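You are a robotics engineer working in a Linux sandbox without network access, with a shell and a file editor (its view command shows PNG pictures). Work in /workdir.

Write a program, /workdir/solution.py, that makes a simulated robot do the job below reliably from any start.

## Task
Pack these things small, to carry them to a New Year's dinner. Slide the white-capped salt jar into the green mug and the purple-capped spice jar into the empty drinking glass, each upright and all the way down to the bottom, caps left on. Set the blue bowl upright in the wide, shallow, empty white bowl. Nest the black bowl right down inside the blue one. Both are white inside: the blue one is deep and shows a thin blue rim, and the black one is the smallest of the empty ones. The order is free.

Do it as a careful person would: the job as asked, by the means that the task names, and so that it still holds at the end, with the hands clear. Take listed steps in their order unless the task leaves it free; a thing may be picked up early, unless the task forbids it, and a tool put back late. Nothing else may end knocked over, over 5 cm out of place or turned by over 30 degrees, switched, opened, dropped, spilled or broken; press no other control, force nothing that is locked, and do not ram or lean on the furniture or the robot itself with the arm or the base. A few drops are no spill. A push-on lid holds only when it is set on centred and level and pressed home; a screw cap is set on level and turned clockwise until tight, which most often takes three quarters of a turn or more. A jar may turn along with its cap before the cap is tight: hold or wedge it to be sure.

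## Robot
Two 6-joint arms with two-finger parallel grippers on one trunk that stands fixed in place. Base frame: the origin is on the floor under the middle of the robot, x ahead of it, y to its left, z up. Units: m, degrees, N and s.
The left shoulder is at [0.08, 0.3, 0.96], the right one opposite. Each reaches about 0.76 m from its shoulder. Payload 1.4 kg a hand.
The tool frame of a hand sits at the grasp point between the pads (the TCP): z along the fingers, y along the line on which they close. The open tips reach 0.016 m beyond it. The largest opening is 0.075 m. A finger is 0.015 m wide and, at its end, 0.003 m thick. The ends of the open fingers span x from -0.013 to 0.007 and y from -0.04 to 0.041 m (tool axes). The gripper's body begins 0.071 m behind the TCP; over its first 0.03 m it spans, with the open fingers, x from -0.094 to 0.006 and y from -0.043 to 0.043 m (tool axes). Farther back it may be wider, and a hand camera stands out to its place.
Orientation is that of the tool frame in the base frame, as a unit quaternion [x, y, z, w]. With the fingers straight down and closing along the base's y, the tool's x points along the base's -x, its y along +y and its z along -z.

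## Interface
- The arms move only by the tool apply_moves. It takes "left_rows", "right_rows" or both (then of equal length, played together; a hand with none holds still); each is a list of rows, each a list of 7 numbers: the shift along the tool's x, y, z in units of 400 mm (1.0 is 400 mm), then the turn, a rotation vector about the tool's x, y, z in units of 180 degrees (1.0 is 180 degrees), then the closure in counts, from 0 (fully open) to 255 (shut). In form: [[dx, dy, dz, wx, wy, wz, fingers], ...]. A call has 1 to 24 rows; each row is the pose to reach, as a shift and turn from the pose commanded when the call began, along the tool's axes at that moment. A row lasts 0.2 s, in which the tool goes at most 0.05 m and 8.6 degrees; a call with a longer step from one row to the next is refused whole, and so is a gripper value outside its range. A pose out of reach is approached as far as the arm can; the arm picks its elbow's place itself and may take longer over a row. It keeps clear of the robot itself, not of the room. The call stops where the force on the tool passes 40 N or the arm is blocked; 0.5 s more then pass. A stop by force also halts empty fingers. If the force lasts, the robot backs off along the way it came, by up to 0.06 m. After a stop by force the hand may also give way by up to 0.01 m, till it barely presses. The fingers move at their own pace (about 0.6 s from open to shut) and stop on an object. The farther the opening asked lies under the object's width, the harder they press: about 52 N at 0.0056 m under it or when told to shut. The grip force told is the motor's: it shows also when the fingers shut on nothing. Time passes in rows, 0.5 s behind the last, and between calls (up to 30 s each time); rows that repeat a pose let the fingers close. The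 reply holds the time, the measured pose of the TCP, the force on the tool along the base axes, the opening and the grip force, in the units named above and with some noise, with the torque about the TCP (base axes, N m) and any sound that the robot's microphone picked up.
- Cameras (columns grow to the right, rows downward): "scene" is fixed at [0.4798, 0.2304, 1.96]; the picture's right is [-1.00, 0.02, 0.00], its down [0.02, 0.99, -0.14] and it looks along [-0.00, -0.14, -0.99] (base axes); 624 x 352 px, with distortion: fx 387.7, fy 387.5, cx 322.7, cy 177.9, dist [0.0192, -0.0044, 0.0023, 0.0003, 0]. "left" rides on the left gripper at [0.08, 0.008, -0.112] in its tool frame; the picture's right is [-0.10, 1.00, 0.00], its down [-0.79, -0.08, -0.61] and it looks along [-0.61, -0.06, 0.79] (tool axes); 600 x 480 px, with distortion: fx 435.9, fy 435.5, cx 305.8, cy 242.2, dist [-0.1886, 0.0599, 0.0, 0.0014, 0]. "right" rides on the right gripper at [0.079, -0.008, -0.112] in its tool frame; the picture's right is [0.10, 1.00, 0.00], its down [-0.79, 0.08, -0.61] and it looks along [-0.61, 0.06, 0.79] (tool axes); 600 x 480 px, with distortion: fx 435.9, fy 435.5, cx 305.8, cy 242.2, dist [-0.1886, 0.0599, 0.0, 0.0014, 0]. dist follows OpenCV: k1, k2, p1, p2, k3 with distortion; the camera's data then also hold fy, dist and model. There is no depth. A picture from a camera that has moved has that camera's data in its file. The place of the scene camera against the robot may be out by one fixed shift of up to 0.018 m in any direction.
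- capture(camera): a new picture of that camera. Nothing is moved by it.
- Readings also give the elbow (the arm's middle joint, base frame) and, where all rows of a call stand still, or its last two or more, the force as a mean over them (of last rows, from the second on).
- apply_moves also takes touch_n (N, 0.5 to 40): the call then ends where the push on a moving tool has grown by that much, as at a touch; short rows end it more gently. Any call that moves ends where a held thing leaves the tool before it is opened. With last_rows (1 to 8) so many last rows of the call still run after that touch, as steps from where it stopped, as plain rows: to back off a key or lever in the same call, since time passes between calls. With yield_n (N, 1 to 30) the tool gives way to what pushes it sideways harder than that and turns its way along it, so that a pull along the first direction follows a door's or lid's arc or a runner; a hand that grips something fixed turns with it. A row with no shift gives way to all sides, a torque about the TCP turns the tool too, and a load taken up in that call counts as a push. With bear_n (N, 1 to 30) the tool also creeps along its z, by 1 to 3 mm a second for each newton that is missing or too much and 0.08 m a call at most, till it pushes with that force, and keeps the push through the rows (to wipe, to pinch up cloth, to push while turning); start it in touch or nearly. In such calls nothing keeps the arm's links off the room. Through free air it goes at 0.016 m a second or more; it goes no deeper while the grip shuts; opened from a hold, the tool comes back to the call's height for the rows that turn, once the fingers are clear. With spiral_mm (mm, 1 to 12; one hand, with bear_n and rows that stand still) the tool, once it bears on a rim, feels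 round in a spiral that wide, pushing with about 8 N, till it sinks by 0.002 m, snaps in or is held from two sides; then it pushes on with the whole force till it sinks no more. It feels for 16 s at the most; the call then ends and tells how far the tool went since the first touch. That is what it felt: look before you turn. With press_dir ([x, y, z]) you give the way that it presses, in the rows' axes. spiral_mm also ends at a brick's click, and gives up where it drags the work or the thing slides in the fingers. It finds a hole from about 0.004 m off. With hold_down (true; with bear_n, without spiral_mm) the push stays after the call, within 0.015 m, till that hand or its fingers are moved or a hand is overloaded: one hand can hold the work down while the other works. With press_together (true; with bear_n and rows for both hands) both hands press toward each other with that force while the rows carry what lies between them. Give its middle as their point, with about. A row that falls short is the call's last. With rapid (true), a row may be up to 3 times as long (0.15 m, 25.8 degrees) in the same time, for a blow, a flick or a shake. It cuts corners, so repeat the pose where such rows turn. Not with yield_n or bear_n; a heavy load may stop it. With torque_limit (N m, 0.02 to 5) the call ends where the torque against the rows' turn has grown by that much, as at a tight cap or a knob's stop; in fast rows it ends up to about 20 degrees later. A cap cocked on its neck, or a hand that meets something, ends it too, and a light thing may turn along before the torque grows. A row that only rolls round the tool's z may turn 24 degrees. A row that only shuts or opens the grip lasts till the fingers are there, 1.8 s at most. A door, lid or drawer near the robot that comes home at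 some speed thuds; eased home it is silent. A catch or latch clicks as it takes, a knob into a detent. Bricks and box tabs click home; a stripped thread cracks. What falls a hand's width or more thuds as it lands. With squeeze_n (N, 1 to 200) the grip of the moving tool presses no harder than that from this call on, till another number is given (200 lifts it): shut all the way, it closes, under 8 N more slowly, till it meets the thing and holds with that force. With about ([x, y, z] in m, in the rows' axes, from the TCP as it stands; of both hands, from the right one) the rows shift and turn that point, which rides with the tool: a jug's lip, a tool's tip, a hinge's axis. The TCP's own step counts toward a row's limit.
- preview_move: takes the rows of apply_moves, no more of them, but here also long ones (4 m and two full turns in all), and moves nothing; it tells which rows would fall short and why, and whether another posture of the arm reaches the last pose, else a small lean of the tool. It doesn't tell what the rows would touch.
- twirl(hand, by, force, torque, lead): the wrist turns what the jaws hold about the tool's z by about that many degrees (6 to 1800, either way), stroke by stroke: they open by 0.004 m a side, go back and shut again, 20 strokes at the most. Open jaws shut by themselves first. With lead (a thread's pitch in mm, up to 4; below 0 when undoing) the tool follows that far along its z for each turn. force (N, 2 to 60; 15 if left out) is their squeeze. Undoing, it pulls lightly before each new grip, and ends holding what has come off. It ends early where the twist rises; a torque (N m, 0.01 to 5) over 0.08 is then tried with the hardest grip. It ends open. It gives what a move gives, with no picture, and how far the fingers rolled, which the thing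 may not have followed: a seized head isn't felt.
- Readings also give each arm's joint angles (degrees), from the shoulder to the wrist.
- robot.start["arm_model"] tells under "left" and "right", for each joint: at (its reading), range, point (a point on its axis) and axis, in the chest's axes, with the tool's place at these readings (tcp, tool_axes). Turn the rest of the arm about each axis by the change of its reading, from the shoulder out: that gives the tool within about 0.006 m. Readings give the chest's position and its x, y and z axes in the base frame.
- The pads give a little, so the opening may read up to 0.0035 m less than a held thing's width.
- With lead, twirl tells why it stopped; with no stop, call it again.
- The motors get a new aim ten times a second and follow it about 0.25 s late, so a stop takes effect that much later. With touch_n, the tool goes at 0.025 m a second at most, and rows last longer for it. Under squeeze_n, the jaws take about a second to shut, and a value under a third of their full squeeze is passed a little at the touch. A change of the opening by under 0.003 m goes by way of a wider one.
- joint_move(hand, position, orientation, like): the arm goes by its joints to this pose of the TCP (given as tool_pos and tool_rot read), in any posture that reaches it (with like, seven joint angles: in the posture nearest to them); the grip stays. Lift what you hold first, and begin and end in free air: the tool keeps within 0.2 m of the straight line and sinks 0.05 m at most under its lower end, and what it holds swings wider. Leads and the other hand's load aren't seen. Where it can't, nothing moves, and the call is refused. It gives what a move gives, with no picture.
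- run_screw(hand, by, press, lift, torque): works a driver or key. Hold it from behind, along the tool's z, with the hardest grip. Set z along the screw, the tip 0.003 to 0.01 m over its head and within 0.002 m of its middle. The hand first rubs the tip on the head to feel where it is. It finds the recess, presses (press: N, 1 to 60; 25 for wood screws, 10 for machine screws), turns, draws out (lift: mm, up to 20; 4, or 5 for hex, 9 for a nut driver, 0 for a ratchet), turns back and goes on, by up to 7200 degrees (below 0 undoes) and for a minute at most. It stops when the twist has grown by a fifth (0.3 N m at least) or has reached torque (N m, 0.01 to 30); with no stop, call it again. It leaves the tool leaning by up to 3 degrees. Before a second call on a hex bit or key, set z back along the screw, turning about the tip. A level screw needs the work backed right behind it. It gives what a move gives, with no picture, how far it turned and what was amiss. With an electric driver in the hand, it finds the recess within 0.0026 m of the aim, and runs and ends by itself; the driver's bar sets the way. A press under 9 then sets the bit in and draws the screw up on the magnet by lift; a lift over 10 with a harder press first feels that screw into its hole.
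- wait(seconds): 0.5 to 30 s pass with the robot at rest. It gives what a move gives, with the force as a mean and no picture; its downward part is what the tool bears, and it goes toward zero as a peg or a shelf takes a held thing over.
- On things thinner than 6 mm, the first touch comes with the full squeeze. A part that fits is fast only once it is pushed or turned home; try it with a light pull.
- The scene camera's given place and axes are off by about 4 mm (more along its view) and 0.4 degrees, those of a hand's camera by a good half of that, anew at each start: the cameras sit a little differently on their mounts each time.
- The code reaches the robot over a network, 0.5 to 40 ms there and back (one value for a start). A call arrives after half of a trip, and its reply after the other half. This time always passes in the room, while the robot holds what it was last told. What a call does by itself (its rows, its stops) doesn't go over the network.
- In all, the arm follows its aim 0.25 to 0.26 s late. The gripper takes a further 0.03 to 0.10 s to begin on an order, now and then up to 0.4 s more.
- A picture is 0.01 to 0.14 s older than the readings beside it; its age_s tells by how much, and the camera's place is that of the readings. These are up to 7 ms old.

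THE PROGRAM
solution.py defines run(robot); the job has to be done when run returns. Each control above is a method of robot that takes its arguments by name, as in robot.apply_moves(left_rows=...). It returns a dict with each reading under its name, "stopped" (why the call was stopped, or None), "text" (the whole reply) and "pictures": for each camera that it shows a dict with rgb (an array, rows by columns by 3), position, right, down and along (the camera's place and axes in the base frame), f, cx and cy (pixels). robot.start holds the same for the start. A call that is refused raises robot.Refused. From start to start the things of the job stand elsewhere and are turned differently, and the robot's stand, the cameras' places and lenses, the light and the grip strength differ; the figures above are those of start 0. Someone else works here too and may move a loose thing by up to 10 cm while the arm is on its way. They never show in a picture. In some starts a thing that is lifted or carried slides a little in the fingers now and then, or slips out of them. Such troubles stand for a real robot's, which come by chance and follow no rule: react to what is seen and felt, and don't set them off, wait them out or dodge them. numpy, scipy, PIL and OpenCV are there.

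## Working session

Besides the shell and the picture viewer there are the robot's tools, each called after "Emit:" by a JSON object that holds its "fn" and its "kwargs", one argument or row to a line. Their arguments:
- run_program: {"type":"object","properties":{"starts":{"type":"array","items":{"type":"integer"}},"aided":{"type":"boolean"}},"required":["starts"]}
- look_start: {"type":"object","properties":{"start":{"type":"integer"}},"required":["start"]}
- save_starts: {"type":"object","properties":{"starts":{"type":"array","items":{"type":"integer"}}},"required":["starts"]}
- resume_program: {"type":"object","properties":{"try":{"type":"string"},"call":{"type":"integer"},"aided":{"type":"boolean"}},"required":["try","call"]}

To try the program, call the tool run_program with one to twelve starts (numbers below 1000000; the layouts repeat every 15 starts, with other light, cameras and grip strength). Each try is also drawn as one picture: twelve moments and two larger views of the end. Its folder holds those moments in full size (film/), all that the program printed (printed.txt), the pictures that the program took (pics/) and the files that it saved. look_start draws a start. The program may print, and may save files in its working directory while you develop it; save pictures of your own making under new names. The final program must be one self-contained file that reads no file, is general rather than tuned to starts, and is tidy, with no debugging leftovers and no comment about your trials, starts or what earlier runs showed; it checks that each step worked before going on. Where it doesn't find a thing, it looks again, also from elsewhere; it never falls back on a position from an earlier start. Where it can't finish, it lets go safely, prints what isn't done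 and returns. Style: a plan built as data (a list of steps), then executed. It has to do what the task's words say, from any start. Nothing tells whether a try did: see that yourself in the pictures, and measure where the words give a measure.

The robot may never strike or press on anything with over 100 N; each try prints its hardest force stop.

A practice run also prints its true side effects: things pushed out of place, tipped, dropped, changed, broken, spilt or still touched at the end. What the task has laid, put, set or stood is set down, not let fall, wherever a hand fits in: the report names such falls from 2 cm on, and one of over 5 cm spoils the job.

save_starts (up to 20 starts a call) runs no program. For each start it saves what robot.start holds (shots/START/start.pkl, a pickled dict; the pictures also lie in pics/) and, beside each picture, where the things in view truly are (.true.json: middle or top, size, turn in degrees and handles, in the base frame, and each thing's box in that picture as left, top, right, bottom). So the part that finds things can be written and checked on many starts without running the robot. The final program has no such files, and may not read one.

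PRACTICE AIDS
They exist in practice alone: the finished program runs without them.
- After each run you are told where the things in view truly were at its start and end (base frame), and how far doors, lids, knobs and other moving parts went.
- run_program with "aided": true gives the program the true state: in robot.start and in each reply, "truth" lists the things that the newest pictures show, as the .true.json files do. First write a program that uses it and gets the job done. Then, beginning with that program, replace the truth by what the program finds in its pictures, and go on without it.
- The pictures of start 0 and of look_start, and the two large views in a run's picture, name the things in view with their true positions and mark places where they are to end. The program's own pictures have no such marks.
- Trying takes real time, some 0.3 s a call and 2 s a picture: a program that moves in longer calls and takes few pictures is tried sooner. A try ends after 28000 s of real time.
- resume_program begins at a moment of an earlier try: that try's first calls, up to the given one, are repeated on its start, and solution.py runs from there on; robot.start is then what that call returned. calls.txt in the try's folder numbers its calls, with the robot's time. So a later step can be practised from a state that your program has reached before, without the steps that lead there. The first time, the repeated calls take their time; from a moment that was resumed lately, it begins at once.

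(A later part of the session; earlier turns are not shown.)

```bash
cd /workdir && wc -l src/*.py && cat src/p6_job.py
```

```text
  209 src/p1_base.py
  613 src/p2_vision.py
  250 src/p3_hand.py
  297 src/p4_room.py
  255 src/p5_plan.py
  346 src/p6_job.py
 1970 total


# ------------------------------------------------------------------ skills

CARRYING_SPEED = 0.12
FREE_SPEED = 0.2


def rise(hand):
    """Brings a hand up from in front of the counter, keeping back from its edge."""
    back = hand.pose.shifted([-0.03, 0, 0.02])
    hand.through(back, back.shifted(0.115 * UP), speed=FREE_SPEED)
    place = np.array([0.33, hand.pose.p[1], 1.16])
    hand.follow(hand.path_by_joints(Pose(place, tool_axes(hand.bearing(place), np.radians(32)))), FREE_SPEED)


def parking(hand):
    """A pose beside the counter's working area, out of the scene camera's way."""
    return Pose(np.array([0.22, 0.46 * hand.outward, 1.16]), tool_axes(hand.outward * np.pi / 4, np.pi / 4))


def travel(room, hand, goal, gap=0.035):
    hand.follow(route(room, hand, goal, gap), CARRYING_SPEED if hand.held else FREE_SPEED)


def park(room, hand):
    if not hand.pose.near(parking(hand), 0.04):
        travel(room, hand, parking(hand))


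def step_back(room, hand):
    """Brings a hand out of a narrow place after a trouble, and parks it if it is empty."""
    for _ in range(4):
        try:
            if not hand.held:
                hand.set_opening(min(hand.opening + 0.015, FULL_OPENING))
            hand.back_out()
            if not hand.held:
                park(room, hand)
                hand.set_opening(FULL_OPENING)
            return
        except Trouble:
            hand.way_out = [hand.drawn_back()]
    raise Trouble(f"the {hand.side} arm doesn't get free")


@contextmanager
def guarded(room, hand):
    """Ends what the hand does at a trouble, and has it step back."""
    try:
        yield
    except Trouble as trouble:
        print(trouble)
        step_back(room, hand)


def go_to_view(room, hand, point, pitch, roll=0, swerve=0):
    """Brings a hand to where its camera sees the point, with angles in degrees; tells whether it could."""
    pose = viewpoint(room, hand, point, *np.radians([pitch, hand.outward * roll, hand.outward * swerve]))
    if pose:
        with guarded(room, hand):
            travel(room, hand, pose)
            hand.play(np.zeros((2, 6)))
            return True
    return False


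# What each hand looks at to find its errors: the nearest of some things, with pitch, roll and swerve.
SURVEY = [(("blue", "black"), 25, 0, 0), (("white",), 30, 80, 0), (("salt", "spice"), 50, 0, 20),
          (("mug",), 55, 0, -20), (("white",), 30, -80, 0), (("white",), 40, 0, 0)]


def survey(room):
    """Takes pictures of the things with both hands."""
    shots = []
    for hand in room.hands:
        for names, *angles in SURVEY:
            things = [room.things[name] for name in names if name in room.things] or room.things.values()
            thing = min(things, key=lambda thing: np.linalg.norm(thing.foot - hand.chain.base))
            if go_to_view(room, hand, thing.middle, *angles):
                shots.append(room.shoot(hand))
        step_back(room, hand)
    return shots


def get_ready(room):
    """Finds the things, and the errors of arms and cameras."""
    for hand in room.hands:
        rise(hand)
        hand.follow(hand.path_by_joints(parking(hand)), FREE_SPEED)
    for _ in range(3):
        room.find_things()
        if not room.unseen:
            break
    if len(room.things) < 3:
        raise Trouble("too few of the things are in view")
    room.calibrate(survey(room))


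def lookouts(room, name):
    """Points to look at, with pitch, roll and swerve: a thing's likeliest place, and then the whole counter."""
    for angles in [(40 if SHAPES[name].floor else 48, 0, 0), (30, 0, 30), (30, 0, -30)] * (name in room.things):
        yield room.things[name].middle, *angles
    for aside in (0.0, 0.3, -0.3):
        yield np.array([0.6, aside, COUNTER + 0.04]), 35, 0, 0


def seek(room, name):
    """Looks for a thing from above and through the hands' cameras till its pose is sure."""
    above = room.shoot().view
    for point, *angles in lookouts(room, name):
        for hand in sorted(room.hands, key=lambda hand: np.linalg.norm(point - hand.chain.base)):
            if name in room.unseen and go_to_view(room, hand, point, *angles):
                room.look(hand)
                room.find_again(name, [above, room.views[1]], point)
                step_back(room, hand)


def watch(room, hand, thing):
    """Looks, and gives up the plan if anything has moved or the watched thing isn't at its place."""
    for name in room.look(hand, thing):
        raise Trouble(f"the {SHAPES[name].label} has moved")
    if thing and thing.name in room.unseen:
        room.find_again(thing.name, room.views, thing.foot)
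        raise Trouble(f"the {thing.shape.label} isn't at its place")


def line_up(room, hand, watched, plan):
    """Brings the hand to the top of a way down that is planned anew after each look; returns the way."""
    path = route(room, hand, plan().poses.at(0), 0.02)
    far = np.flatnonzero(np.linalg.norm(path.p - path.p[-1], axis=1) > 0.1)
    if len(far) > 5:
        hand.follow(path.at(slice(far[-1] + 1)), CARRYING_SPEED if hand.held else FREE_SPEED)
        watch(room, hand, watched)
    for looks in range(4):
        way = plan(staying=looks > 0)
        if way.merit < TIGHT / 3:
            raise Trouble(f"the {hand.side} hand has no room")
        if looks and hand.pose.near(way.poses.at(0), 0.005):
            break
        if not hand.pose.near(way.poses.at(0), 0.02):
            travel(room, hand, way.poses.at(0), 0.02)
        hand.settle(way.poses.at(0), 0.004)
        watch(room, hand, watched)
    return way.poses


def descend(hand, poses):
    """Goes down through poses in short steps, and gives up where the hand is held back."""
    steps = straight([hand.pose, *poses], 0.022, np.radians(8))
    for index in range(1, len(steps.p)):
        hand.way_out.insert(0, steps.at(index - 1))
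        for _ in range(2):
            hand.through(steps.at(index), speed=0.04)
            if hand.pose.p[2] < steps.p[index, 2] + 0.011:
                break
        else:
            raise Trouble(f"the {hand.side} hand is held back on its way down")


def pick(room, hand, thing, hold):
    """Takes hold of a thing and lifts it a little."""
    container = room.container_of(thing)
    way = line_up(room, hand, thing, partial(way_down, room, hand, hold, thing, container, True))
    relative = thing.pose.inverse().times(way.at(3))
    hand.set_opening(picking_opening(thing, container))
    descend(hand, [way.at(2)])
    watch(room, hand, thing)
    grasp = thing.pose.times(relative)
    descend(hand, [grasp])
    hand.settle(grasp, 0.003)
    watch(room, hand, thing)
    grip = room.views[-1].pose.times(hand.mount.inverse()).inverse().times(thing.pose)
    if thing.is_jar:
        hand.imprint = Imprint(room.views[-1], thing)
        grip = between_pads(grip)
    hand.empty_sag = hand.sag
    hand.set_opening(0.0, squeeze_n=50)
    low, high = GRASPS[thing.name].widths
    if not low < hand.opening < high:
        raise Trouble(f"the fingers haven't taken the {thing.shape.label} well")
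    hand.held, hand.grip = thing, grip
    hand.way_out = [way.at(2), way.at(1)]
    hand.back_out()
    room.look(hand)


def between_pads(grip):
    """A jar's pose in tool axes once the closing fingers have centred it."""
    axis = grip.R[:, 2]
    gripped = grip.p - axis * dot(axis, grip.p)
    return grip.turned_about(gripped, turn_onto(axis, unit(axis * [1, 0, 1]))).shifted(gripped * [0, -1, 0])


def let_go(hand):
    """Opens the fingers just enough, and draws them off the thing."""
    thing, hand.held = hand.held, None
    hand.set_opening(GRASPS[thing.name].release)
    if not thing.is_jar:
        outward, slope = unit(flat(hand.pose.p - thing.foot)), wall_slope(thing)
        up_the_wall = np.cos(slope) * UP + np.sin(slope) * outward
        hand.way_out = [hand.pose.shifted(0.045 * up_the_wall - 0.002 * outward)]
    hand.back_out()
    hand.set_opening(FULL_OPENING)


def place(room, hand, rest, container):
    """Sets the held thing down in a container, or else on the counter in the pose of rest."""
    thing = hand.held

    def plan(staying=False):
        if container:
            rest.pose = Pose(floor_of(container), np.eye(3))
        elif not room.is_free(rest):
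            raise Trouble(f"the place for the {thing.shape.label} is taken")
        return way_down(room, hand, hand.grip.inverse(), rest, container, staying=staying)

    way = line_up(room, hand, container, plan)
    descend(hand, [way.at(1), way.at(2), way.at(3).shifted(0.012 * UP)])
    hand.set_down(way.at(3))
    thing.pose = Pose(flat(thing.foot) + rest.foot[2] * UP, rest.pose.R)
    let_go(hand)


def put_aside(room, hand):
    """Sets the held thing down on the free spot that the hand reaches best."""
    rests = [Thing.standing(hand.held.name, spot) for spot in room.free_spots(hand.held)]
    if rests:
        place(room, hand, max(rests, key=lambda rest: way_down(room, hand, hand.grip.inverse(), rest).merit), None)


def give_up(room, hand):
    """Lowers the held thing onto whatever is under it, and lets it go."""
    thing, start = hand.held, hand.pose
    height = thing.pose.to_base(thing.skin())[:, 2].min() - COUNTER
    with suppress(Trouble):
        hand.play(np.linspace(0, 1, 9)[1:, None] * np.r_[-height * start.R[2], 0, 0, 0], touch_n=8)
    hand.way_out = [start]
    if hand.held:
        let_go(hand)


def transfer(room, thing, move):
    """Makes a move, and ends with the hand empty and parked whatever comes of it."""
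    hand = move.hand
    with guarded(room, hand):
        pick(room, hand, thing, move.hold)
    to_goal = partial(place, rest=move.rest, container=move.container)
    for action in [to_goal] * 3 + [put_aside] * 2 + [give_up]:
        if hand.held:
            with guarded(room, hand):
                action(room, hand)
    room.unseen.add(thing.name)
    step_back(room, hand)


def draw_by_brim(hand, way):
    """Comes down a pulling way, pinches the white bowl's brim, draws it along and lets it go."""
    hand.set_opening(BRIM_OPENING)
    descend(hand, [way.at(1)])
    hand.settle(way.at(1))
    hand.way_out = [way.at(4), way.at(5)]
    hand.settle(way.at(2))
    hand.empty_sag = hand.sag
    hand.set_opening(0.0, squeeze_n=30)
    hand.through(way.at(3), speed=0.025)
    hand.settle(way.at(3), 0.004)
    hand.through(hand.pose, speed=0.025, unloading=True)
    hand.set_opening(BRIM_OPENING)


def pull(room, hand, axes):
    """Pulls the white bowl a little along the counter, with these tool axes, and sees how far it has come."""
    bowl = room.things["white"]
    with guarded(room, hand):
        way = line_up(room, hand, bowl, lambda staying=False: pulling_way(room, hand, bowl, axes))
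        before = bowl.foot
        with guarded(room, hand):
            draw_by_brim(hand, way)
            bowl.pose = bowl.pose.shifted(way.p[3] - way.p[2])
        room.unseen.add(bowl.name)
        step_back(room, hand)
        seek(room, bowl.name)
        room.leeway -= np.linalg.norm(bowl.foot - before)


# ----------------------------------------------------------------- the job

# A step puts a thing into a container; it may have to wait for another step.
Step = namedtuple("Step", "thing container after")
BLUE_IN_WHITE = Step("blue", "white", None)
PLAN = [
    Step("spice", "glass", None),
    BLUE_IN_WHITE,
    Step("black", "blue", BLUE_IN_WHITE),
    Step("salt", "mug", None),
]
PASSES = 3
ATTEMPTS = 5


def things_of(room, step):
    """The step's thing and container, which are sought if need be; None for one that isn't found."""
    for name in (step.container, step.thing):
        if name in room.unseen:
            seek(room, name)
    return [None if name in room.unseen else room.things[name] for name in (step.thing, step.container)]


def is_done(room, step):
    thing, container = things_of(room, step)
    return bool(thing and container and room.container_of(thing) is container
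                and thing.tilt < np.radians(8) and thing.foot[2] < floor_of(container)[2] + 0.008)


def carry_out(room, step):
    """Works at a step till it is done, or no way is left."""
    for _ in range(ATTEMPTS):
        if is_done(room, step) or {step.thing, step.container} & room.unseen:
            return
        thing, container = things_of(room, step)
        if set(room.contents(container)) - {thing}:
            return
        move = next_move(room, thing, container)
        if move.merit >= TIGHT:
            transfer(room, thing, move)
            room.look()
        elif grip := helpful_pull(room, thing, container):
            pull(room, *grip)
        else:
            return


def run(robot):
    room = Room(robot)
    open_steps = PLAN
    try:
        get_ready(room)
        for step in PLAN * PASSES:
            if not step.after or is_done(room, step.after):
                carry_out(room, step)
        open_steps = [step for step in PLAN if not is_done(room, step)]
    except Trouble as trouble:
        print(f"Giving up: {trouble}")
    for step in open_steps:
        print(f"Not done: the {SHAPES[step.thing].label} isn't seen in the {SHAPES[step.container].label}.")
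```

```bash
cd /workdir && cat dev/build.py && cat src/p1_base.py
```

```text
import glob,sys
s=''.join(open(f).read() for f in sorted(glob.glob('/workdir/src/p*.py')))
for a in sys.argv[1:]:
    if a.endswith('.py'): s+='\n'+open('/workdir/dev/'+a).read()
if 'final' not in sys.argv: s+=open('/workdir/dev/harness.py').read().replace("exec(open('/workdir/dev/hooks.py').read())",open('/workdir/dev/hooks.py').read())
open('/workdir/solution.py','w').write(s); print(len(s.splitlines()),'lines')
"""Packs two jars into a mug and a glass, and nests three bowls.

Every thing of the job is a solid of revolution. The program finds them by
their rims and outlines, calibrates both arms and the scene camera against
them, and then works through PLAN. Each step is planned against reach and
clearance, steered by fresh pictures, and checked before the next one begins.
Units are metres and radians, unless a name or docstring says degrees.
"""
from collections import namedtuple
from contextlib import contextmanager, suppress
from copy import copy
from functools import cached_property, lru_cache, partial
from itertools import product
from operator import attrgetter, itemgetter

import cv2
import numpy as np
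from scipy.linalg import block_diag
from scipy.spatial.transform import Rotation

COUNTER = 0.914
UP = np.array([0.0, 0.0, 1.0])
FULL_OPENING = 0.075


class Trouble(Exception):
    """A step can't go on as it was planned."""


# ---------------------------------------------------------------- geometry

def unit(v):
    return v / (np.linalg.norm(v, axis=-1, keepdims=True) + 1e-12)


def dot(a, b):
    return (a * b).sum(-1)


def turn(rotvec):
    return Rotation.from_rotvec(rotvec).as_matrix()


def turn_between(r_from, r_to):
    """The rotation vector, in base axes, that takes r_from to r_to."""
    return Rotation.from_matrix(r_to @ np.swapaxes(r_from, -1, -2)).as_rotvec()


def turn_onto(a, b):
    """The shortest rotation that takes the direction a to b."""
    normal = np.cross(a, b)
    return turn(unit(normal) * np.arctan2(np.linalg.norm(normal, axis=-1), dot(a, b))[..., None])


def level(heading):
    """The level direction with this heading."""
    heading = np.asarray(heading, float)
    return np.stack([np.cos(heading), np.sin(heading), 0 * heading], -1)


def heading_of(v):
    return np.arctan2(v[..., 1], v[..., 0])


def flat(v):
    return v * [1, 1, 0]


def tool_axes(heading, pitch, roll=0.0):
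    """Tool axes with the fingers pitched from straight down toward a heading."""
    angles = np.stack(np.broadcast_arrays(heading, np.pi - pitch, roll), -1)
    return Rotation.from_euler("ZYZ", angles).as_matrix()


def axes_of(*columns):
    u, _, vt = np.linalg.svd(np.array(columns, float).T)
    return u @ vt


def swing(point, origins, axes):
    """The twists at a point, as columns, of turns about axes (rows) through origins."""
    return np.vstack([np.cross(axes, point - origins).T, np.transpose(axes)])


def slide(axes):
    """The twists, as columns, of shifts along axes (rows)."""
    return np.vstack([np.transpose(axes), np.zeros((3, len(axes)))])


class Pose(namedtuple("Pose", "p R")):
    """A place and its axes (columns of R), or a whole row of them."""

    def to_base(self, points):
        return self.p[..., None, :] + points @ np.swapaxes(self.R, -1, -2)

    def times(self, other):
        return Pose(self.p + (self.R @ other.p[..., None])[..., 0], self.R @ other.R)

    def inverse(self):
        return Pose(-self.p @ self.R, self.R.T)

    def shifted(self, shift):
        return Pose(self.p + shift, self.R)

    def twisted(self, twist):
        """Shifted by twist[:3] and turned on the spot by twist[3:]."""
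        return Pose(self.p + twist[..., :3], turn(twist[..., 3:]) @ self.R)

    def turned_about(self, point, rotation):
        return Pose(point + rotation @ (self.p - point), rotation @ self.R)

    def twist_to(self, other):
        return np.concatenate([other.p - self.p, turn_between(self.R, other.R)], -1)

    def near(self, other, within):
        """Whether the other pose is within this distance, and turned by less than ten times as much."""
        twist = self.twist_to(other)
        return np.linalg.norm(twist[:3]) < within and np.linalg.norm(twist[3:]) < 10 * within

    def at(self, index):
        return Pose(self.p[index], self.R[index])


def row_of(poses):
    """Joins single poses and rows of poses into one row."""
    return Pose(np.concatenate([np.reshape(pose.p, (-1, 3)) for pose in poses]),
                np.concatenate([np.reshape(pose.R, (-1, 3, 3)) for pose in poses]))


def straight(poses, step=0.012, angle=np.radians(4)):
    """A closely spaced row of poses along straight legs through the given ones."""
    legs = [poses[0]]
    for a, b in zip(poses, poses[1:]):
        twist = a.twist_to(b)
        count = int(max(np.linalg.norm(twist[:3]) / step, np.linalg.norm(twist[3:]) / angle)) + 1
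        legs.append(a.twisted(np.linspace(0, 1, count + 1)[1:, None] * twist))
    return row_of(legs)


class Chain:
    """Closed-form kinematics of one arm, with its lengths taken from the arm model.

    The joints are heading, shoulder (from upright), elbow bend, wrist bend,
    side bend and roll.
    """

    def __init__(self, model, chest):
        point = np.array(model["point"]) + chest
        roll_axis = unit(np.array(model["axis"][6]))
        crossing = point[6] + roll_axis * dot(point[5] - point[6], roll_axis)
        tool = Pose(np.array(model["tcp"]) + chest, axes_of(*model["tool_axes"]))
        self.base = np.r_[point[0, :2], point[1, 2]]
        self.offset = np.linalg.norm(point[1] - self.base)
        self.upper = np.linalg.norm(point[3] - point[1])
        self.fore = np.linalg.norm(point[4] - point[3])
        self.link = np.linalg.norm(crossing - point[4])
        self.crossing = (crossing - tool.p) @ tool.R
        real = [0, 1, 3, 4, 5, 6]
        span = np.radians(np.array(model["range"])[real] - np.array(model["at"])[real, None])
        self.limits = self.joints(tool)[0][:, None] + span
        self.limits[0] = np.radians([-120, 120])

    def joints(self, pose, bend=0.0):
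        """The joint angles for a pose, and how far the arm could stretch beyond it.

        The elbow keeps at least this bend, even if the tool falls short for it.
        """
        crossing = pose.p + pose.R @ self.crossing
        heading = heading_of(crossing - self.base)
        out, left = level(heading), level(heading + np.pi / 2)
        z = pose.R[..., 2]
        side = np.arcsin(np.clip(dot(z, left), -1, 1))
        slope = np.arctan2(dot(z, out), z[..., 2]) % (2 * np.pi)
        link = np.sin(slope)[..., None] * out + np.cos(slope)[..., None] * UP
        wrist = crossing - self.link * link - self.base
        ahead, above = dot(wrist, out) - self.offset, wrist[..., 2]
        stretch = np.hypot(ahead, above)
        cosine = (stretch**2 - self.upper**2 - self.fore**2) / (2 * self.upper * self.fore)
        elbow = np.arccos(np.clip(cosine, -1, np.cos(bend)))
        shoulder = np.arctan2(ahead, above) - np.arctan2(
            self.fore * np.sin(elbow), self.upper + self.fore * np.cos(elbow))
        x = np.cross(left, link)
        roll = np.arctan2(dot(pose.R[..., 0], np.cross(z, x)), dot(pose.R[..., 0], x))
        angles = np.stack([heading, shoulder, elbow, slope - shoulder - elbow, side, roll], -1)
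        return angles, self.upper + self.fore - stretch

    def place(self, angles):
        """The tool's pose, and a point on each joint's axis with that axis."""
        out, left = level(angles[..., 0]), level(angles[..., 0] + np.pi / 2)
        slopes = np.cumsum(angles[..., 1:4], -1)
        points = [self.base + 0 * out, self.base + self.offset * out]
        for index, length in enumerate((self.upper, self.fore, self.link)):
            slope = slopes[..., index, None]
            link = np.sin(slope) * out + np.cos(slope) * UP
            points.append(points[-1] + length * link)
        side, roll = angles[..., 4, None], angles[..., 5, None]
        z = np.cos(side) * link + np.sin(side) * left
        unrolled = np.cross(left, link)
        x = np.cos(roll) * unrolled + np.sin(roll) * np.cross(z, unrolled)
        R = np.stack([x, np.cross(z, x), z], -1)
        axes = np.stack([UP + 0 * out, left, left, left, -unrolled, z], -2)
        return Pose(points[-1] - R @ self.crossing, R), np.stack(points + points[-1:], -2), axes

    def spare(self, pose, offsets):
        """What is left of the reach and the joints' ranges, in metres; below 0 is out of reach."""
        angles, stretch = self.joints(pose)
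        angles = angles - offsets
        room = np.minimum(angles - self.limits[:, 0], self.limits[:, 1] - angles)
        return np.minimum(stretch, 0.15 * room.min(-1))
```

```bash
cd /workdir && cat src/p3_hand.py src/p4_room.py
```

```text
# ------------------------------------------------------------------- hands

def along_lines(corners, spacing):
    """Evenly spaced rows between one corner and the next; the first three columns are places."""
    corners = np.array(corners, float)
    return np.vstack([np.linspace(a, b, int(np.linalg.norm(b[:3] - a[:3]) / spacing) + 2)
                      for a, b in zip(corners, corners[1:])])


# A finger's edges from tip to root, as (x, distance behind the pad's face, z) in tool axes.
FINGER_FRONT = [(.007, 0, .016), (.007, 0, -.06)]
FINGER_OUTSIDE = [(.007, .0024, .016), (.007, .007, -.011), (.007, .0237, -.052)]
FINGER_BACK = [(-.005, 0, .016), (-.05, .003, -.029), (-.08, .003, -.06)]

# The rest of a hand, as lines of balls (x, y, z, radius) in tool axes.
HAND_LINES = [
    [(.085, -.006, -.118, .015), (.085, .006, -.118, .015)],
    [(.07, 0, -.115, .008), (.01, 0, -.115, .008)],
    [(.004, -.045, -.073, .002), (.004, .045, -.073, .002), (-.092, .045, -.073, .002),
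     (-.092, -.045, -.073, .002), (.004, -.045, -.073, .002), (.004, -.05, -.1, .002),
     (.004, .05, -.1, .002), (-.092, .05, -.1, .002), (-.092, -.05, -.1, .002)],
    [(-.043, 0, -.12, .036), (-.043, 0, -.24, .04)],
]
LINK_RADIUS = 0.042
# How far friction lets each joint trail its command, to either side.
PLAY = np.radians([0.2, 0.5, 0.35, 0.35, 0.3, 0.2])
CUBE = np.array([(x, y, z) for x in (-1, 1) for y in (-1, 1) for z in (-1, 1)])

# How far the fingers reach down a cap or a bowl's wall, the range of openings that a good grip
# has, an opening that frees the thing, and one with which to take it out of a container.
Grasp = namedtuple("Grasp", "depth widths release narrow")
GRASPS = {
    "blue": Grasp(.029, (.0025, .02), .04, .06),
    "black": Grasp(.018, (.0015, .008), .013, .026),
    "salt": Grasp(.013, (.046, .058), .06, .07),
    "spice": Grasp(.015, (.032, .044), .046, .06),
}


def finger_edge(corners, opening, side):
    return np.array(corners) * [1, side, 1] + [0, side * opening / 2, 0]


def finger_points(opening, side, spacing):
    return np.vstack([along_lines(finger_edge(corners, opening, side), spacing)
                      for corners in (FINGER_FRONT, FINGER_OUTSIDE, FINGER_BACK)])


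def both_fingers(opening, spacing):
    return np.vstack([finger_points(opening, side, spacing) for side in (1, -1)])


class Fingers:
    """The outline of a hand's own open fingers, in tool axes."""

    pose = Pose(np.zeros(3), np.eye(3))

    def samples(self, view):
        for side in (1, -1):
            for corners, inward in ((FINGER_OUTSIDE, -side), (FINGER_BACK[:2], side)):
                line = finger_edge(corners, FULL_OPENING, side)
                for a, b in zip(line, line[1:]):
                    points = a + np.linspace(0.15, 0.85, 20)[:, None] * (b - a)
                    yield Samples(DARK, points, unit(b - a) + 0 * points, [0, inward, 0] + 0 * points)


def eased(count):
    """Shares of a way, one for each row, that begin and end gently."""
    steps = np.minimum(np.minimum(np.arange(count) + 1, count - np.arange(count)), 3)
    return np.cumsum(steps) / steps.sum()


class Hand:
    """One arm with its gripper and camera.

    Its poses are real ones. They differ from the readings by errors: six joint offsets, a shift
    of the arm's base, and a shift and a turn of the hand. The joints are soft: they trail their
    command by lead, through friction, and by sag, through load.
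    """

    def __init__(self, robot, side):
        self.robot, self.side = robot, side
        self.outward = 1 if side == "left" else -1
        self.chain = Chain(robot.start["arm_model"][side], np.array(robot.start["chest position"]))
        self.errors = np.zeros(15)
        self.note(robot.start)
        self.mount = self.reading.inverse().times(View(robot.start["pictures"][side]).pose)
        self.lead = self.sag = self.empty_sag = np.zeros(6)
        self.closure = 0
        # The held thing, its pose in tool axes, and the look of a jar when it was taken.
        self.held = self.grip = self.imprint = None
        # The poses by which the hand gets out of a narrow place.
        self.way_out = []

    def note(self, reply):
        self.reading = Pose(np.array(reply[self.side + "_tool_pos"]),
                            Rotation.from_quat(reply[self.side + "_tool_rot"]).as_matrix())
        self.opening = reply[self.side + "_grip_width"]

    def pose_at(self, angles):
        """The real pose at which the joints read these angles."""
        pose = self.chain.place(angles + self.errors[:6])[0]
        return pose.shifted(self.errors[6:9]).times(Pose(self.errors[9:12], turn(self.errors[12:])))

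    def real(self, reading):
        return self.pose_at(self.chain.joints(reading)[0])

    def on_chain(self, pose):
        """A real pose without the errors of base and hand."""
        return pose.shifted(-self.errors[6:9]).times(Pose(self.errors[9:12], turn(self.errors[12:])).inverse())

    def angles(self, pose, bend=0.0):
        """What the joints read at a real pose."""
        return self.chain.joints(self.on_chain(pose), bend)[0] - self.errors[:6]

    def path_by_joints(self, goal):
        start, end = self.angles(self.pose), self.angles(goal)
        return self.pose_at(np.linspace(start, end, int(np.abs(end - start).max() / 0.03) + 21))

    def spare(self, poses):
        """What is left of the arm's reach at these poses."""
        return self.chain.spare(self.on_chain(poses), self.errors[:6])

    def reaches(self, path):
        """Whether the arm can follow a close row of poses without a jump of its joints."""
        steps = np.diff(self.angles(path), axis=0)
        return np.abs(steps).max() < 0.6 and self.spare(path).min() > min(0, self.spare(self.pose) - 0.001)

    @property
    def pose(self):
        return self.real(self.reading)

    def error_slopes(self, reading):
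        """How the camera's pose at this reading changes with each of the errors."""
        pose, points, axes = self.chain.place(self.chain.joints(reading)[0] + self.errors[:6])
        camera = pose.times(self.mount).p
        return np.hstack([swing(camera, points, axes), slide(np.eye(3)),
                          slide(pose.R.T), swing(camera, pose.p, pose.R.T)])

    def bearing(self, point):
        return heading_of(point - self.chain.base)

    def drawn_back(self):
        """A pose a little above the present one and nearer to the shoulder."""
        return self.pose.shifted(0.035 * UP - 0.015 * level(self.bearing(self.pose.p)))

    def balls(self, poses):
        """Centres and radii of balls that stand for hand and forearm, without the fingers."""
        hand = np.vstack([along_lines(line, 0.03) for line in HAND_LINES])
        joints = self.chain.place(self.chain.joints(poses)[0])[1]
        forearm = [joints[..., 3, :] + share * (joints[..., 2, :] - joints[..., 3, :]) for share in (0, 0.25)]
        return (np.concatenate([poses.to_base(hand[:, :3]), np.stack(forearm, -2)], -2),
                np.r_[hand[:, 3], [LINK_RADIUS] * len(forearm)])

    def cover(self, view, own=False):
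        """Leaves out of a view what this arm covers; own tells that it is the hand's own view."""
        pose = self.pose
        for side in (1, -1):
            view.hide(pose.to_base(finger_points(self.opening, side, 0.01)), 6 if own else 2)
        if own:
            view.free[int(0.76 * len(view.free)):] = 0
            return
        lines = [along_lines(line, 1.0) for line in HAND_LINES]
        parts = [(pose.to_base(line[:, :3]), line[:, 3].max() + 0.004) for line in lines]
        _, joints, axes = self.chain.place(self.chain.joints(pose)[0])
        parts += [(joints[index:index + 2], LINK_RADIUS) for index in range(4)]
        parts.append((joints[4:5] + 0.055 * axes[4], 0.035))
        for centres, radius in parts:
            view.hide((centres[:, None] + radius * CUBE).reshape(-1, 3), 2)

    def play(self, rows, **options):
        """Sends rows of (shift, turn) in the tool's axes."""
        rows = [[*(row[:3] / 0.4), *(row[3:] / np.pi), self.closure] for row in rows]
        try:
            reply = self.robot.apply_moves(**{self.side + "_rows": rows}, **options)
        except self.robot.Refused as refusal:
            raise Trouble(f"the {self.side} arm's move was refused: {refusal}") from refusal
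        self.note(reply)
        stop, thing = reply["stopped"], self.held
        if thing:
            thing.pose = self.pose.times(self.grip)
            if self.opening < GRASPS[thing.name].widths[0] or "left the tool" in str(stop):
                stop = f"the {thing.shape.label} has slipped out"
                thing.pose, self.held = Pose(flat(thing.foot) + COUNTER * UP, np.eye(3)), None
                self.way_out = self.way_out or [self.drawn_back()]
        if stop:
            self.lead = self.sag = np.zeros(6)
            raise Trouble(f"{self.side} arm: {stop}")

    def commands(self, path, sag):
        """The poses to command for a path, along which the joints' sag changes to this one."""
        angles = self.angles(row_of([self.pose, path.at(slice(1, None))]))
        leads = [self.lead]
        for step in np.diff(angles, axis=0):
            leads.append(np.clip(leads[-1] + 4 * step, -PLAY, PLAY))
        return self.chain.place(angles + leads + np.linspace(self.sag, sag, len(angles)))[0]

    def follow(self, path, speed, unloading=False):
        """Goes along a close row of poses, which begins where the hand is, at about this speed.

        When unloading, the arm ceases on the way to bear its load.
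        """
        if not self.reaches(path):
            raise Trouble(f"the {self.side} arm doesn't reach")
        sag = self.empty_sag if unloading else self.sag
        aims = self.commands(path, sag)
        twists = aims.at(slice(-1)).twist_to(aims.at(slice(1, None)))
        rows = np.maximum(np.linalg.norm(twists[:, :3], axis=1) / 0.2 / speed,
                          np.linalg.norm(twists[:, 3:], axis=1) / np.radians(min(7.5, 1 + 35 * speed)))
        marks = np.r_[0, np.cumsum(rows + 1e-6)]
        calls = int(marks[-1] / 21) + 1
        start = aims.at(0)
        for part in range(calls):
            length = marks[-1] / calls
            places = np.interp(length * (part + eased(int(length) + 3)), marks, np.arange(len(marks)))
            index = np.minimum(places.astype(int), len(twists) - 1)
            poses = aims.at(index).twisted((places - index)[:, None] * twists[index])
            shifts = start.twist_to(poses)
            self.play(np.hstack([shifts[:, :3] @ start.R, shifts[:, 3:] @ start.R]))
            start = poses.at(-1)
        trail = self.chain.joints(start)[0] - self.chain.joints(self.reading)[0]
        self.lead = np.clip(trail - sag, -PLAY, PLAY)
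        self.sag = trail - self.lead

    def through(self, *poses, speed=0.06, unloading=False):
        self.follow(straight([self.pose, *poses]), speed, unloading)

    def settle(self, goal, within=0.0025):
        """Goes to a goal in free air, and corrects for the soft joints."""
        for _ in range(3):
            if not self.pose.near(goal, within):
                self.through(goal)

    def set_down(self, goal):
        """Lowers what the hand holds onto a support, and takes the strain out of the arm."""
        self.through(goal.shifted(-0.005 * UP), speed=0.025, unloading=True)
        self.through(self.pose, speed=0.025, unloading=True)

    def back_out(self):
        """Leaves a narrow place by the way it came."""
        poses, self.way_out = self.way_out, []
        if poses:
            self.through(*poses, speed=0.05)
            self.settle(poses[-1], 0.006)

    def set_opening(self, opening, **options):
        self.closure = float(np.clip(255 * (1 - opening / FULL_OPENING), 0, 255))
        self.play(np.zeros((2, 6)), **options)


# ---------------------------------------------------------------- the room

JOB_THINGS = ("white", "blue", "black", "salt", "spice", "mug", "glass")
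# Of things that look alike, the one beside this neighbour is meant.
NEIGHBOURS = {"glass": "spice", "pepper": "salt"}

# How uncertain the scene camera and a hand's errors are at first, and from one pose to the next.
SCENE_SPREAD = spread(.011, .011, .011, .008, .008, .008)
FIRST_ERRORS = spread(*[.035] * 6, *[.008] * 3, *[.002] * 3, *[.004] * 3)
LATER_ERRORS = spread(*[.003] * 6, *[.001] * 3, *[.0003] * 3, *[.001] * 3)
SINGLE_VIEW = spread(.0012, .0012, .0012, .003, .003, .003)
MOUNT_SPREAD = spread(.002, .002, .002, .003, .003, .003)

# How far a thing may be from where it was thought to be.
SETTLED = spread(.0015, .0015, .0005, .002, .002, .001)
IN_CONTAINER = spread(.01, .01, .001, .02, .02, .001)
ON_ITS_SIDE = spread(.01, .01, .0005, .002, .002, .2)
FALLEN = spread(.003, .003, .002, .02, .02, .02)
# How far a held thing may have slid and turned; y is the closing direction and z its own axis.
JAR_SLACK = np.array([.0012, .001, .003, .015, .02, .08])
BOWL_SLACK = np.array([.003, .003, .003, .08, .08, .08])

# A view with the hand that took it (None for the scene camera) and that hand's reading.
Shot = namedtuple("Shot", "view hand reading")


def floor_of(container):
    return container.foot + container.shape.floor * UP


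class Room:
    """The hands, the things on the counter, and the cameras that tell where they are."""

    def __init__(self, robot):
        self.robot = robot
        self.hands = [Hand(robot, side) for side in ("left", "right")]
        self.scene_pose = View(robot.start["pictures"]["scene"]).pose
        self.things = {}
        self.handle = None
        self.edge = None
        self.first_places = []
        # How much farther the white bowl may be pulled out of the way.
        self.leeway = 0.038
        # The views of the latest look, and the names of the things whose place isn't sure.
        self.views = []
        self.unseen = set()

    def shoot(self, hand=None):
        """A new picture from a hand's camera or the scene camera."""
        camera = hand.side if hand else "scene"
        view = View(self.robot.capture(camera=camera)["pictures"][camera])
        view.pose = view.guess = hand.pose.times(hand.mount) if hand else self.scene_pose
        for other in self.hands:
            other.cover(view, own=other is hand)
        view.solids = [thing for name, thing in self.things.items() if name not in {"glass", *self.unseen}]
        return Shot(view, hand, hand and hand.reading)

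    def adjust(self, shots, scene_spread, error_spread, things, thing_spreads, reaches):
        """Fits the things, the scene camera's pose and the hands' errors to the shots."""
        prior = block_diag(scene_spread, error_spread, error_spread)
        slopes = np.zeros((len(shots), 6, len(prior)))
        for slope, (view, hand, reading) in zip(slopes, shots):
            if hand:
                first = 6 + len(hand.errors) * self.hands.index(hand)
                slope[:, first:first + len(hand.errors)] = hand.error_slopes(reading)
                view.guess = hand.real(reading).times(hand.mount)
            else:
                slope[:, :6] = np.eye(6)
                view.guess = self.scene_pose
        slopes = np.vstack(slopes)
        views = [shot.view for shot in shots]
        own = block_diag(*[SINGLE_VIEW if shot.hand else STILL for shot in shots])
        view_spread = slopes @ prior @ slopes.T + own
        fit(views, view_spread, things, thing_spreads, reaches)
        twists = np.concatenate([view.guess.twist_to(view.pose) for view in views])
        change = prior @ slopes.T @ np.linalg.solve(view_spread, twists)
        self.scene_pose = self.scene_pose.twisted(change[:6])
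        for hand, part in zip(self.hands, np.split(change[6:], 2)):
            hand.errors += part

    def find_things(self):
        """Finds the things in a scene picture."""
        self.things = {}
        view = self.shoot().view
        for name in JOB_THINGS + ("pepper",):
            neighbour = self.things.get(NEIGHBOURS.get(name))
            for thing in sightings(view, name, self.things.values(), neighbour and neighbour.foot)[:1]:
                self.things[name] = thing
        self.unseen = set(JOB_THINGS) - set(self.things)
        self.find_handle(view)
        if self.things:
            self.edge = counter_edge(view, list(self.things.values()))

    def find_handle(self, view):
        if "mug" in self.things:
            self.handle = handle_of(view, self.things["mug"])

    def fit_mount(self, hand, views):
        """Finds how the hand's camera sits from the outline of its open fingers."""
        bare = [copy(view) for view in views]
        for view in bare:
            view.free, view.solids = np.ones_like(view.free), []
            view.pose = view.guess = hand.mount
        shared = np.kron(np.ones((len(bare),) * 2), MOUNT_SPREAD) + np.kron(np.eye(len(bare)), STILL)
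        fit(bare, shared, [Fingers()], [STILL], (14, 8, 4, 3))
        hand.mount = bare[0].pose

    def calibrate(self, shots):
        """Finds the errors of arms and scene camera from shots of the things as they stand."""
        scene = self.shoot()
        moved = self.track(scene.view)
        things = [thing for name, thing in self.things.items() if name in JOB_THINGS and name not in moved]
        shots = [scene] + shots
        for hand in self.hands:
            self.fit_mount(hand, [shot.view for shot in shots if shot.hand is hand])
        for view, hand, reading in shots:
            if hand:
                view.guess = hand.real(reading).times(hand.mount)
                aim_roughly(view, things)
                fit([view], spread(.015, .015, .015, .06, .06, .06), things, [STILL] * len(things), (12, 8, 6, 4))
        for reaches in ((6, 4, 3), (3, 2, 2)):
            self.adjust(shots, SCENE_SPREAD, FIRST_ERRORS, things, [ON_COUNTER] * len(things), reaches)
        rest = [thing for thing in self.things.values() if thing not in things]
        scene.view.guess = scene.view.pose
        fit([scene.view], STILL, rest, [ON_COUNTER] * len(rest), (8, 5, 3, 2))
        self.find_handle(scene.view)
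        self.edge = counter_edge(scene.view, list(self.things.values()))
        self.first_places = [copy(thing) for thing in things]
        self.unseen |= {thing.name for thing in things
                        if not any(shot.view.support(thing).confirms for shot in shots[1:])}

    def loose_things(self):
        held = [hand.held for hand in self.hands]
        return [thing for thing in self.things.values() if thing not in held]

    def seen_things(self):
        return [thing for thing in self.loose_things() if thing.name not in self.unseen]

    def container_of(self, thing):
        """The innermost other thing whose hollow holds this one."""
        return min((other for other in self.seen_things() if other.holds(thing)),
                   key=lambda other: other.radius, default=None)

    def contents(self, container):
        return [thing for thing in self.seen_things() if self.container_of(thing) is container]

    def upright_guesses(self, views, name, near):
        """Where a thing may stand, on the counter or in another one."""
        last = self.things.get(name)
        others = [other for other in self.seen_things() if other is not last and not (last and last.holds(other))]
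        return ([thing for view in views for thing in sightings(view, name, others, near)]
                + [Thing.standing(name, floor_of(other)) for other in others if other.has_room_for(name)])

    def follow_thing(self, view, thing, container):
        """Puts a thing at a nearby place, on the counter or in its container, that the view shows clearly better."""
        support = view.support(thing)
        guesses = [Thing.standing(thing.name, thing.foot)] + self.upright_guesses([view], thing.name, thing.foot)
        for trial in guesses:
            holder = self.container_of(trial)
            if holder in (None, container) and np.linalg.norm(trial.foot - thing.foot) < 0.15:
                fit([view], STILL, [trial], [IN_CONTAINER if holder else ON_COUNTER], (5, 3, 2))
                if view.support(trial).beats(support):
                    thing.pose = trial.pose
                    return

    def track(self, view):
        """Follows the upright things in a scene view; returns the names of those that have moved."""
        moved = set()
        for thing, container in [(thing, self.container_of(thing)) for thing in self.seen_things()]:
            if not (thing.has_fallen or view.support(thing).confirms):
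                before = thing.foot
                self.follow_thing(view, thing, container)
                if np.linalg.norm(thing.foot - before) > 0.01:
                    moved.add(thing.name)
        if "mug" in moved:
            self.find_handle(view)
        return moved

    def resting_poses(self, views, trial):
        """The ways, as things with a weight, in which a thing that was fitted freely may really rest."""
        container = self.container_of(trial)
        base = floor_of(container)[2] if container else COUNTER
        off_base = abs(trial.foot[2] - base)
        if trial.tilt < np.radians(12) and off_base < 0.012:
            upright = Thing.standing(trial.name, flat(trial.top) + base * UP)
            fit(views, block_diag(STILL, STILL), [upright], [ON_COUNTER], (6, 4, 3))
            yield 1.3, upright
        if trial.lies:
            lying = Thing.lying(trial.name, flat(trial.middle) + COUNTER * UP, heading_of(trial.axis))
            fit(views, block_diag(STILL, STILL), [lying], [ON_ITS_SIDE], (8, 6, 4, 3))
            yield 1.3, lying
        sunk = trial.pose.to_base(trial.skin())[:, 2].min() < COUNTER - 0.007
        if (trial.has_fallen or off_base > 0.007) and not sunk:
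            yield 1.0, trial

    def find_again(self, name, views, near):
        """Searches a scene view and a hand's view for a thing in any pose; it stays unseen unless they are clear."""
        trials = self.upright_guesses(views, name, near) + (fallen_things(views[0], name, near) * (name in GRASPS))
        trials += [copy(self.things[name])] if name in self.things else []
        for trial in trials:
            refine(views, trial)
        options = [(weight * evidence(views, thing), thing)
                   for trial in trials for weight, thing in self.resting_poses(views, trial)
                   if not any(other.is_pierced_by(thing) for other in self.seen_things())]
        merit, best = max(options, key=itemgetter(0), default=(0, None))
        if merit > 0:
            self.things.setdefault(name, best).pose = best.pose
        if merit > 20:
            self.unseen.discard(name)
            if name == "mug":
                self.find_handle(views[0])

    def find_grip(self, hand):
        """Finds from the latest views how the held thing lies in the hand."""
        thing, tool = hand.held, hand.pose
        anchor = Pose(tool.p, axes_of(np.cross(tool.R[:, 1], thing.axis), tool.R[:, 1], thing.axis))
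        if thing.is_jar:
            score, slack, enough = partial(hand.imprint.likeness, self.views[-1]), JAR_SLACK, 0.7
        else:
            score, slack, enough = edge_score(self.views, thing), BOWL_SLACK, 0.4
        for widen in (1, 3):
            found, merit = search(score, anchor, thing.pose, widen * slack, 0.03 * widen)
            if merit > enough or widen == 1:
                axes = found.R if thing.is_jar else turn_onto(thing.axis, found.R[:, 2]) @ thing.pose.R
                thing.pose = Pose(found.p, axes)
            if merit > enough:
                break
        hand.grip = tool.inverse().times(thing.pose)

    def look(self, hand=None, watched=None):
        """Brings the things up to date from the scene camera, and with a hand's camera that hand too.

        A hand's view may put only the watched thing in doubt. Returns the names of those that have moved.
        """
        shots = [self.shoot()] + ([self.shoot(hand)] if hand else [])
        self.views = [shot.view for shot in shots]
        if hand and hand.held:
            self.find_grip(hand)
        moved = self.track(self.views[0])
        things = self.seen_things()
        spreads = [FALLEN if thing.has_fallen else IN_CONTAINER / 25 if self.container_of(thing) else SETTLED
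                   for thing in things]
        self.adjust(shots, STILL, LATER_ERRORS, things, spreads, (10, 6, 4, 3) if hand else (3, 2))
        if hand and hand.held:
            hand.held.pose = hand.pose.times(hand.grip)
        for thing in things:
            supports = [view.support(thing) for view in self.views]
            if (thing is watched or not hand) and supports[-1].denies and not supports[0].confirms:
                self.unseen.add(thing.name)
        return moved

    def obstacles(self):
        return list(self.things.values()) + ([self.handle] if self.handle else [])

    def clearance(self, points, radii, leave_out):
        """The least gap, over the last axis but one, between balls and the counter or a thing."""
        above, before = points[..., 2] - COUNTER, self.edge - points[..., 0]
        gaps = np.where((above > 0) & (before > 0), np.hypot(above, before), np.maximum(above, before)) - radii
        for thing in self.obstacles():
            if thing.name not in leave_out:
                reach = np.hypot(thing.radius, thing.height / 2) + radii + 0.05
                near = np.linalg.norm(points - thing.middle, axis=-1) < reach
                gaps[near] = np.minimum(gaps[near], thing.distance(points[near]) - (radii + 0 * gaps)[near])
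        return np.minimum(gaps.min(-1), 0.05)

    def hand_clearance(self, hand, poses, opening, absent=(), touched=()):
        """The hand's least gap at each pose; its fingers may come near what is touched."""
        return np.minimum(self.clearance(*hand.balls(poses), absent),
                          self.clearance(poses.to_base(both_fingers(opening, 0.025)), 0.0, (*absent, *touched)))

    def is_free(self, thing):
        """Whether a thing would keep clear of the others."""
        skin = thing.pose.to_base(thing.skin())
        return all(min(other.distance(skin).min(), other.distance(thing.middle)) > 0.02
                   for other in self.obstacles() if other.name != thing.name)

    def free_spots(self, thing):
        """Places on the counter where a thing once stood, and where there is room for this one."""
        spots = []
        for place in self.first_places:
            spots += [place.foot] * (place.name == thing.name)
            for ahead in np.arange(self.edge + thing.shape.outline[0][0] + 0.025, place.foot[0] + 0.06, 0.045):
                row = np.array([[ahead, place.foot[1] + aside, COUNTER] for aside in (-0.045, 0.0, 0.045)])
                spots += list(row[np.linalg.norm(row - place.foot, axis=1) < place.radius + 0.01])
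        return [spot for spot in spots if self.is_free(Thing.standing(thing.name, spot))]

    @contextmanager
    def supposing(self, things):
        """Has the room hold these things for a while in place of the real ones."""
        real = self.things
        self.things = {**real, **{thing.name: thing for thing in things}}
        try:
            yield
        finally:
            self.things = real
```

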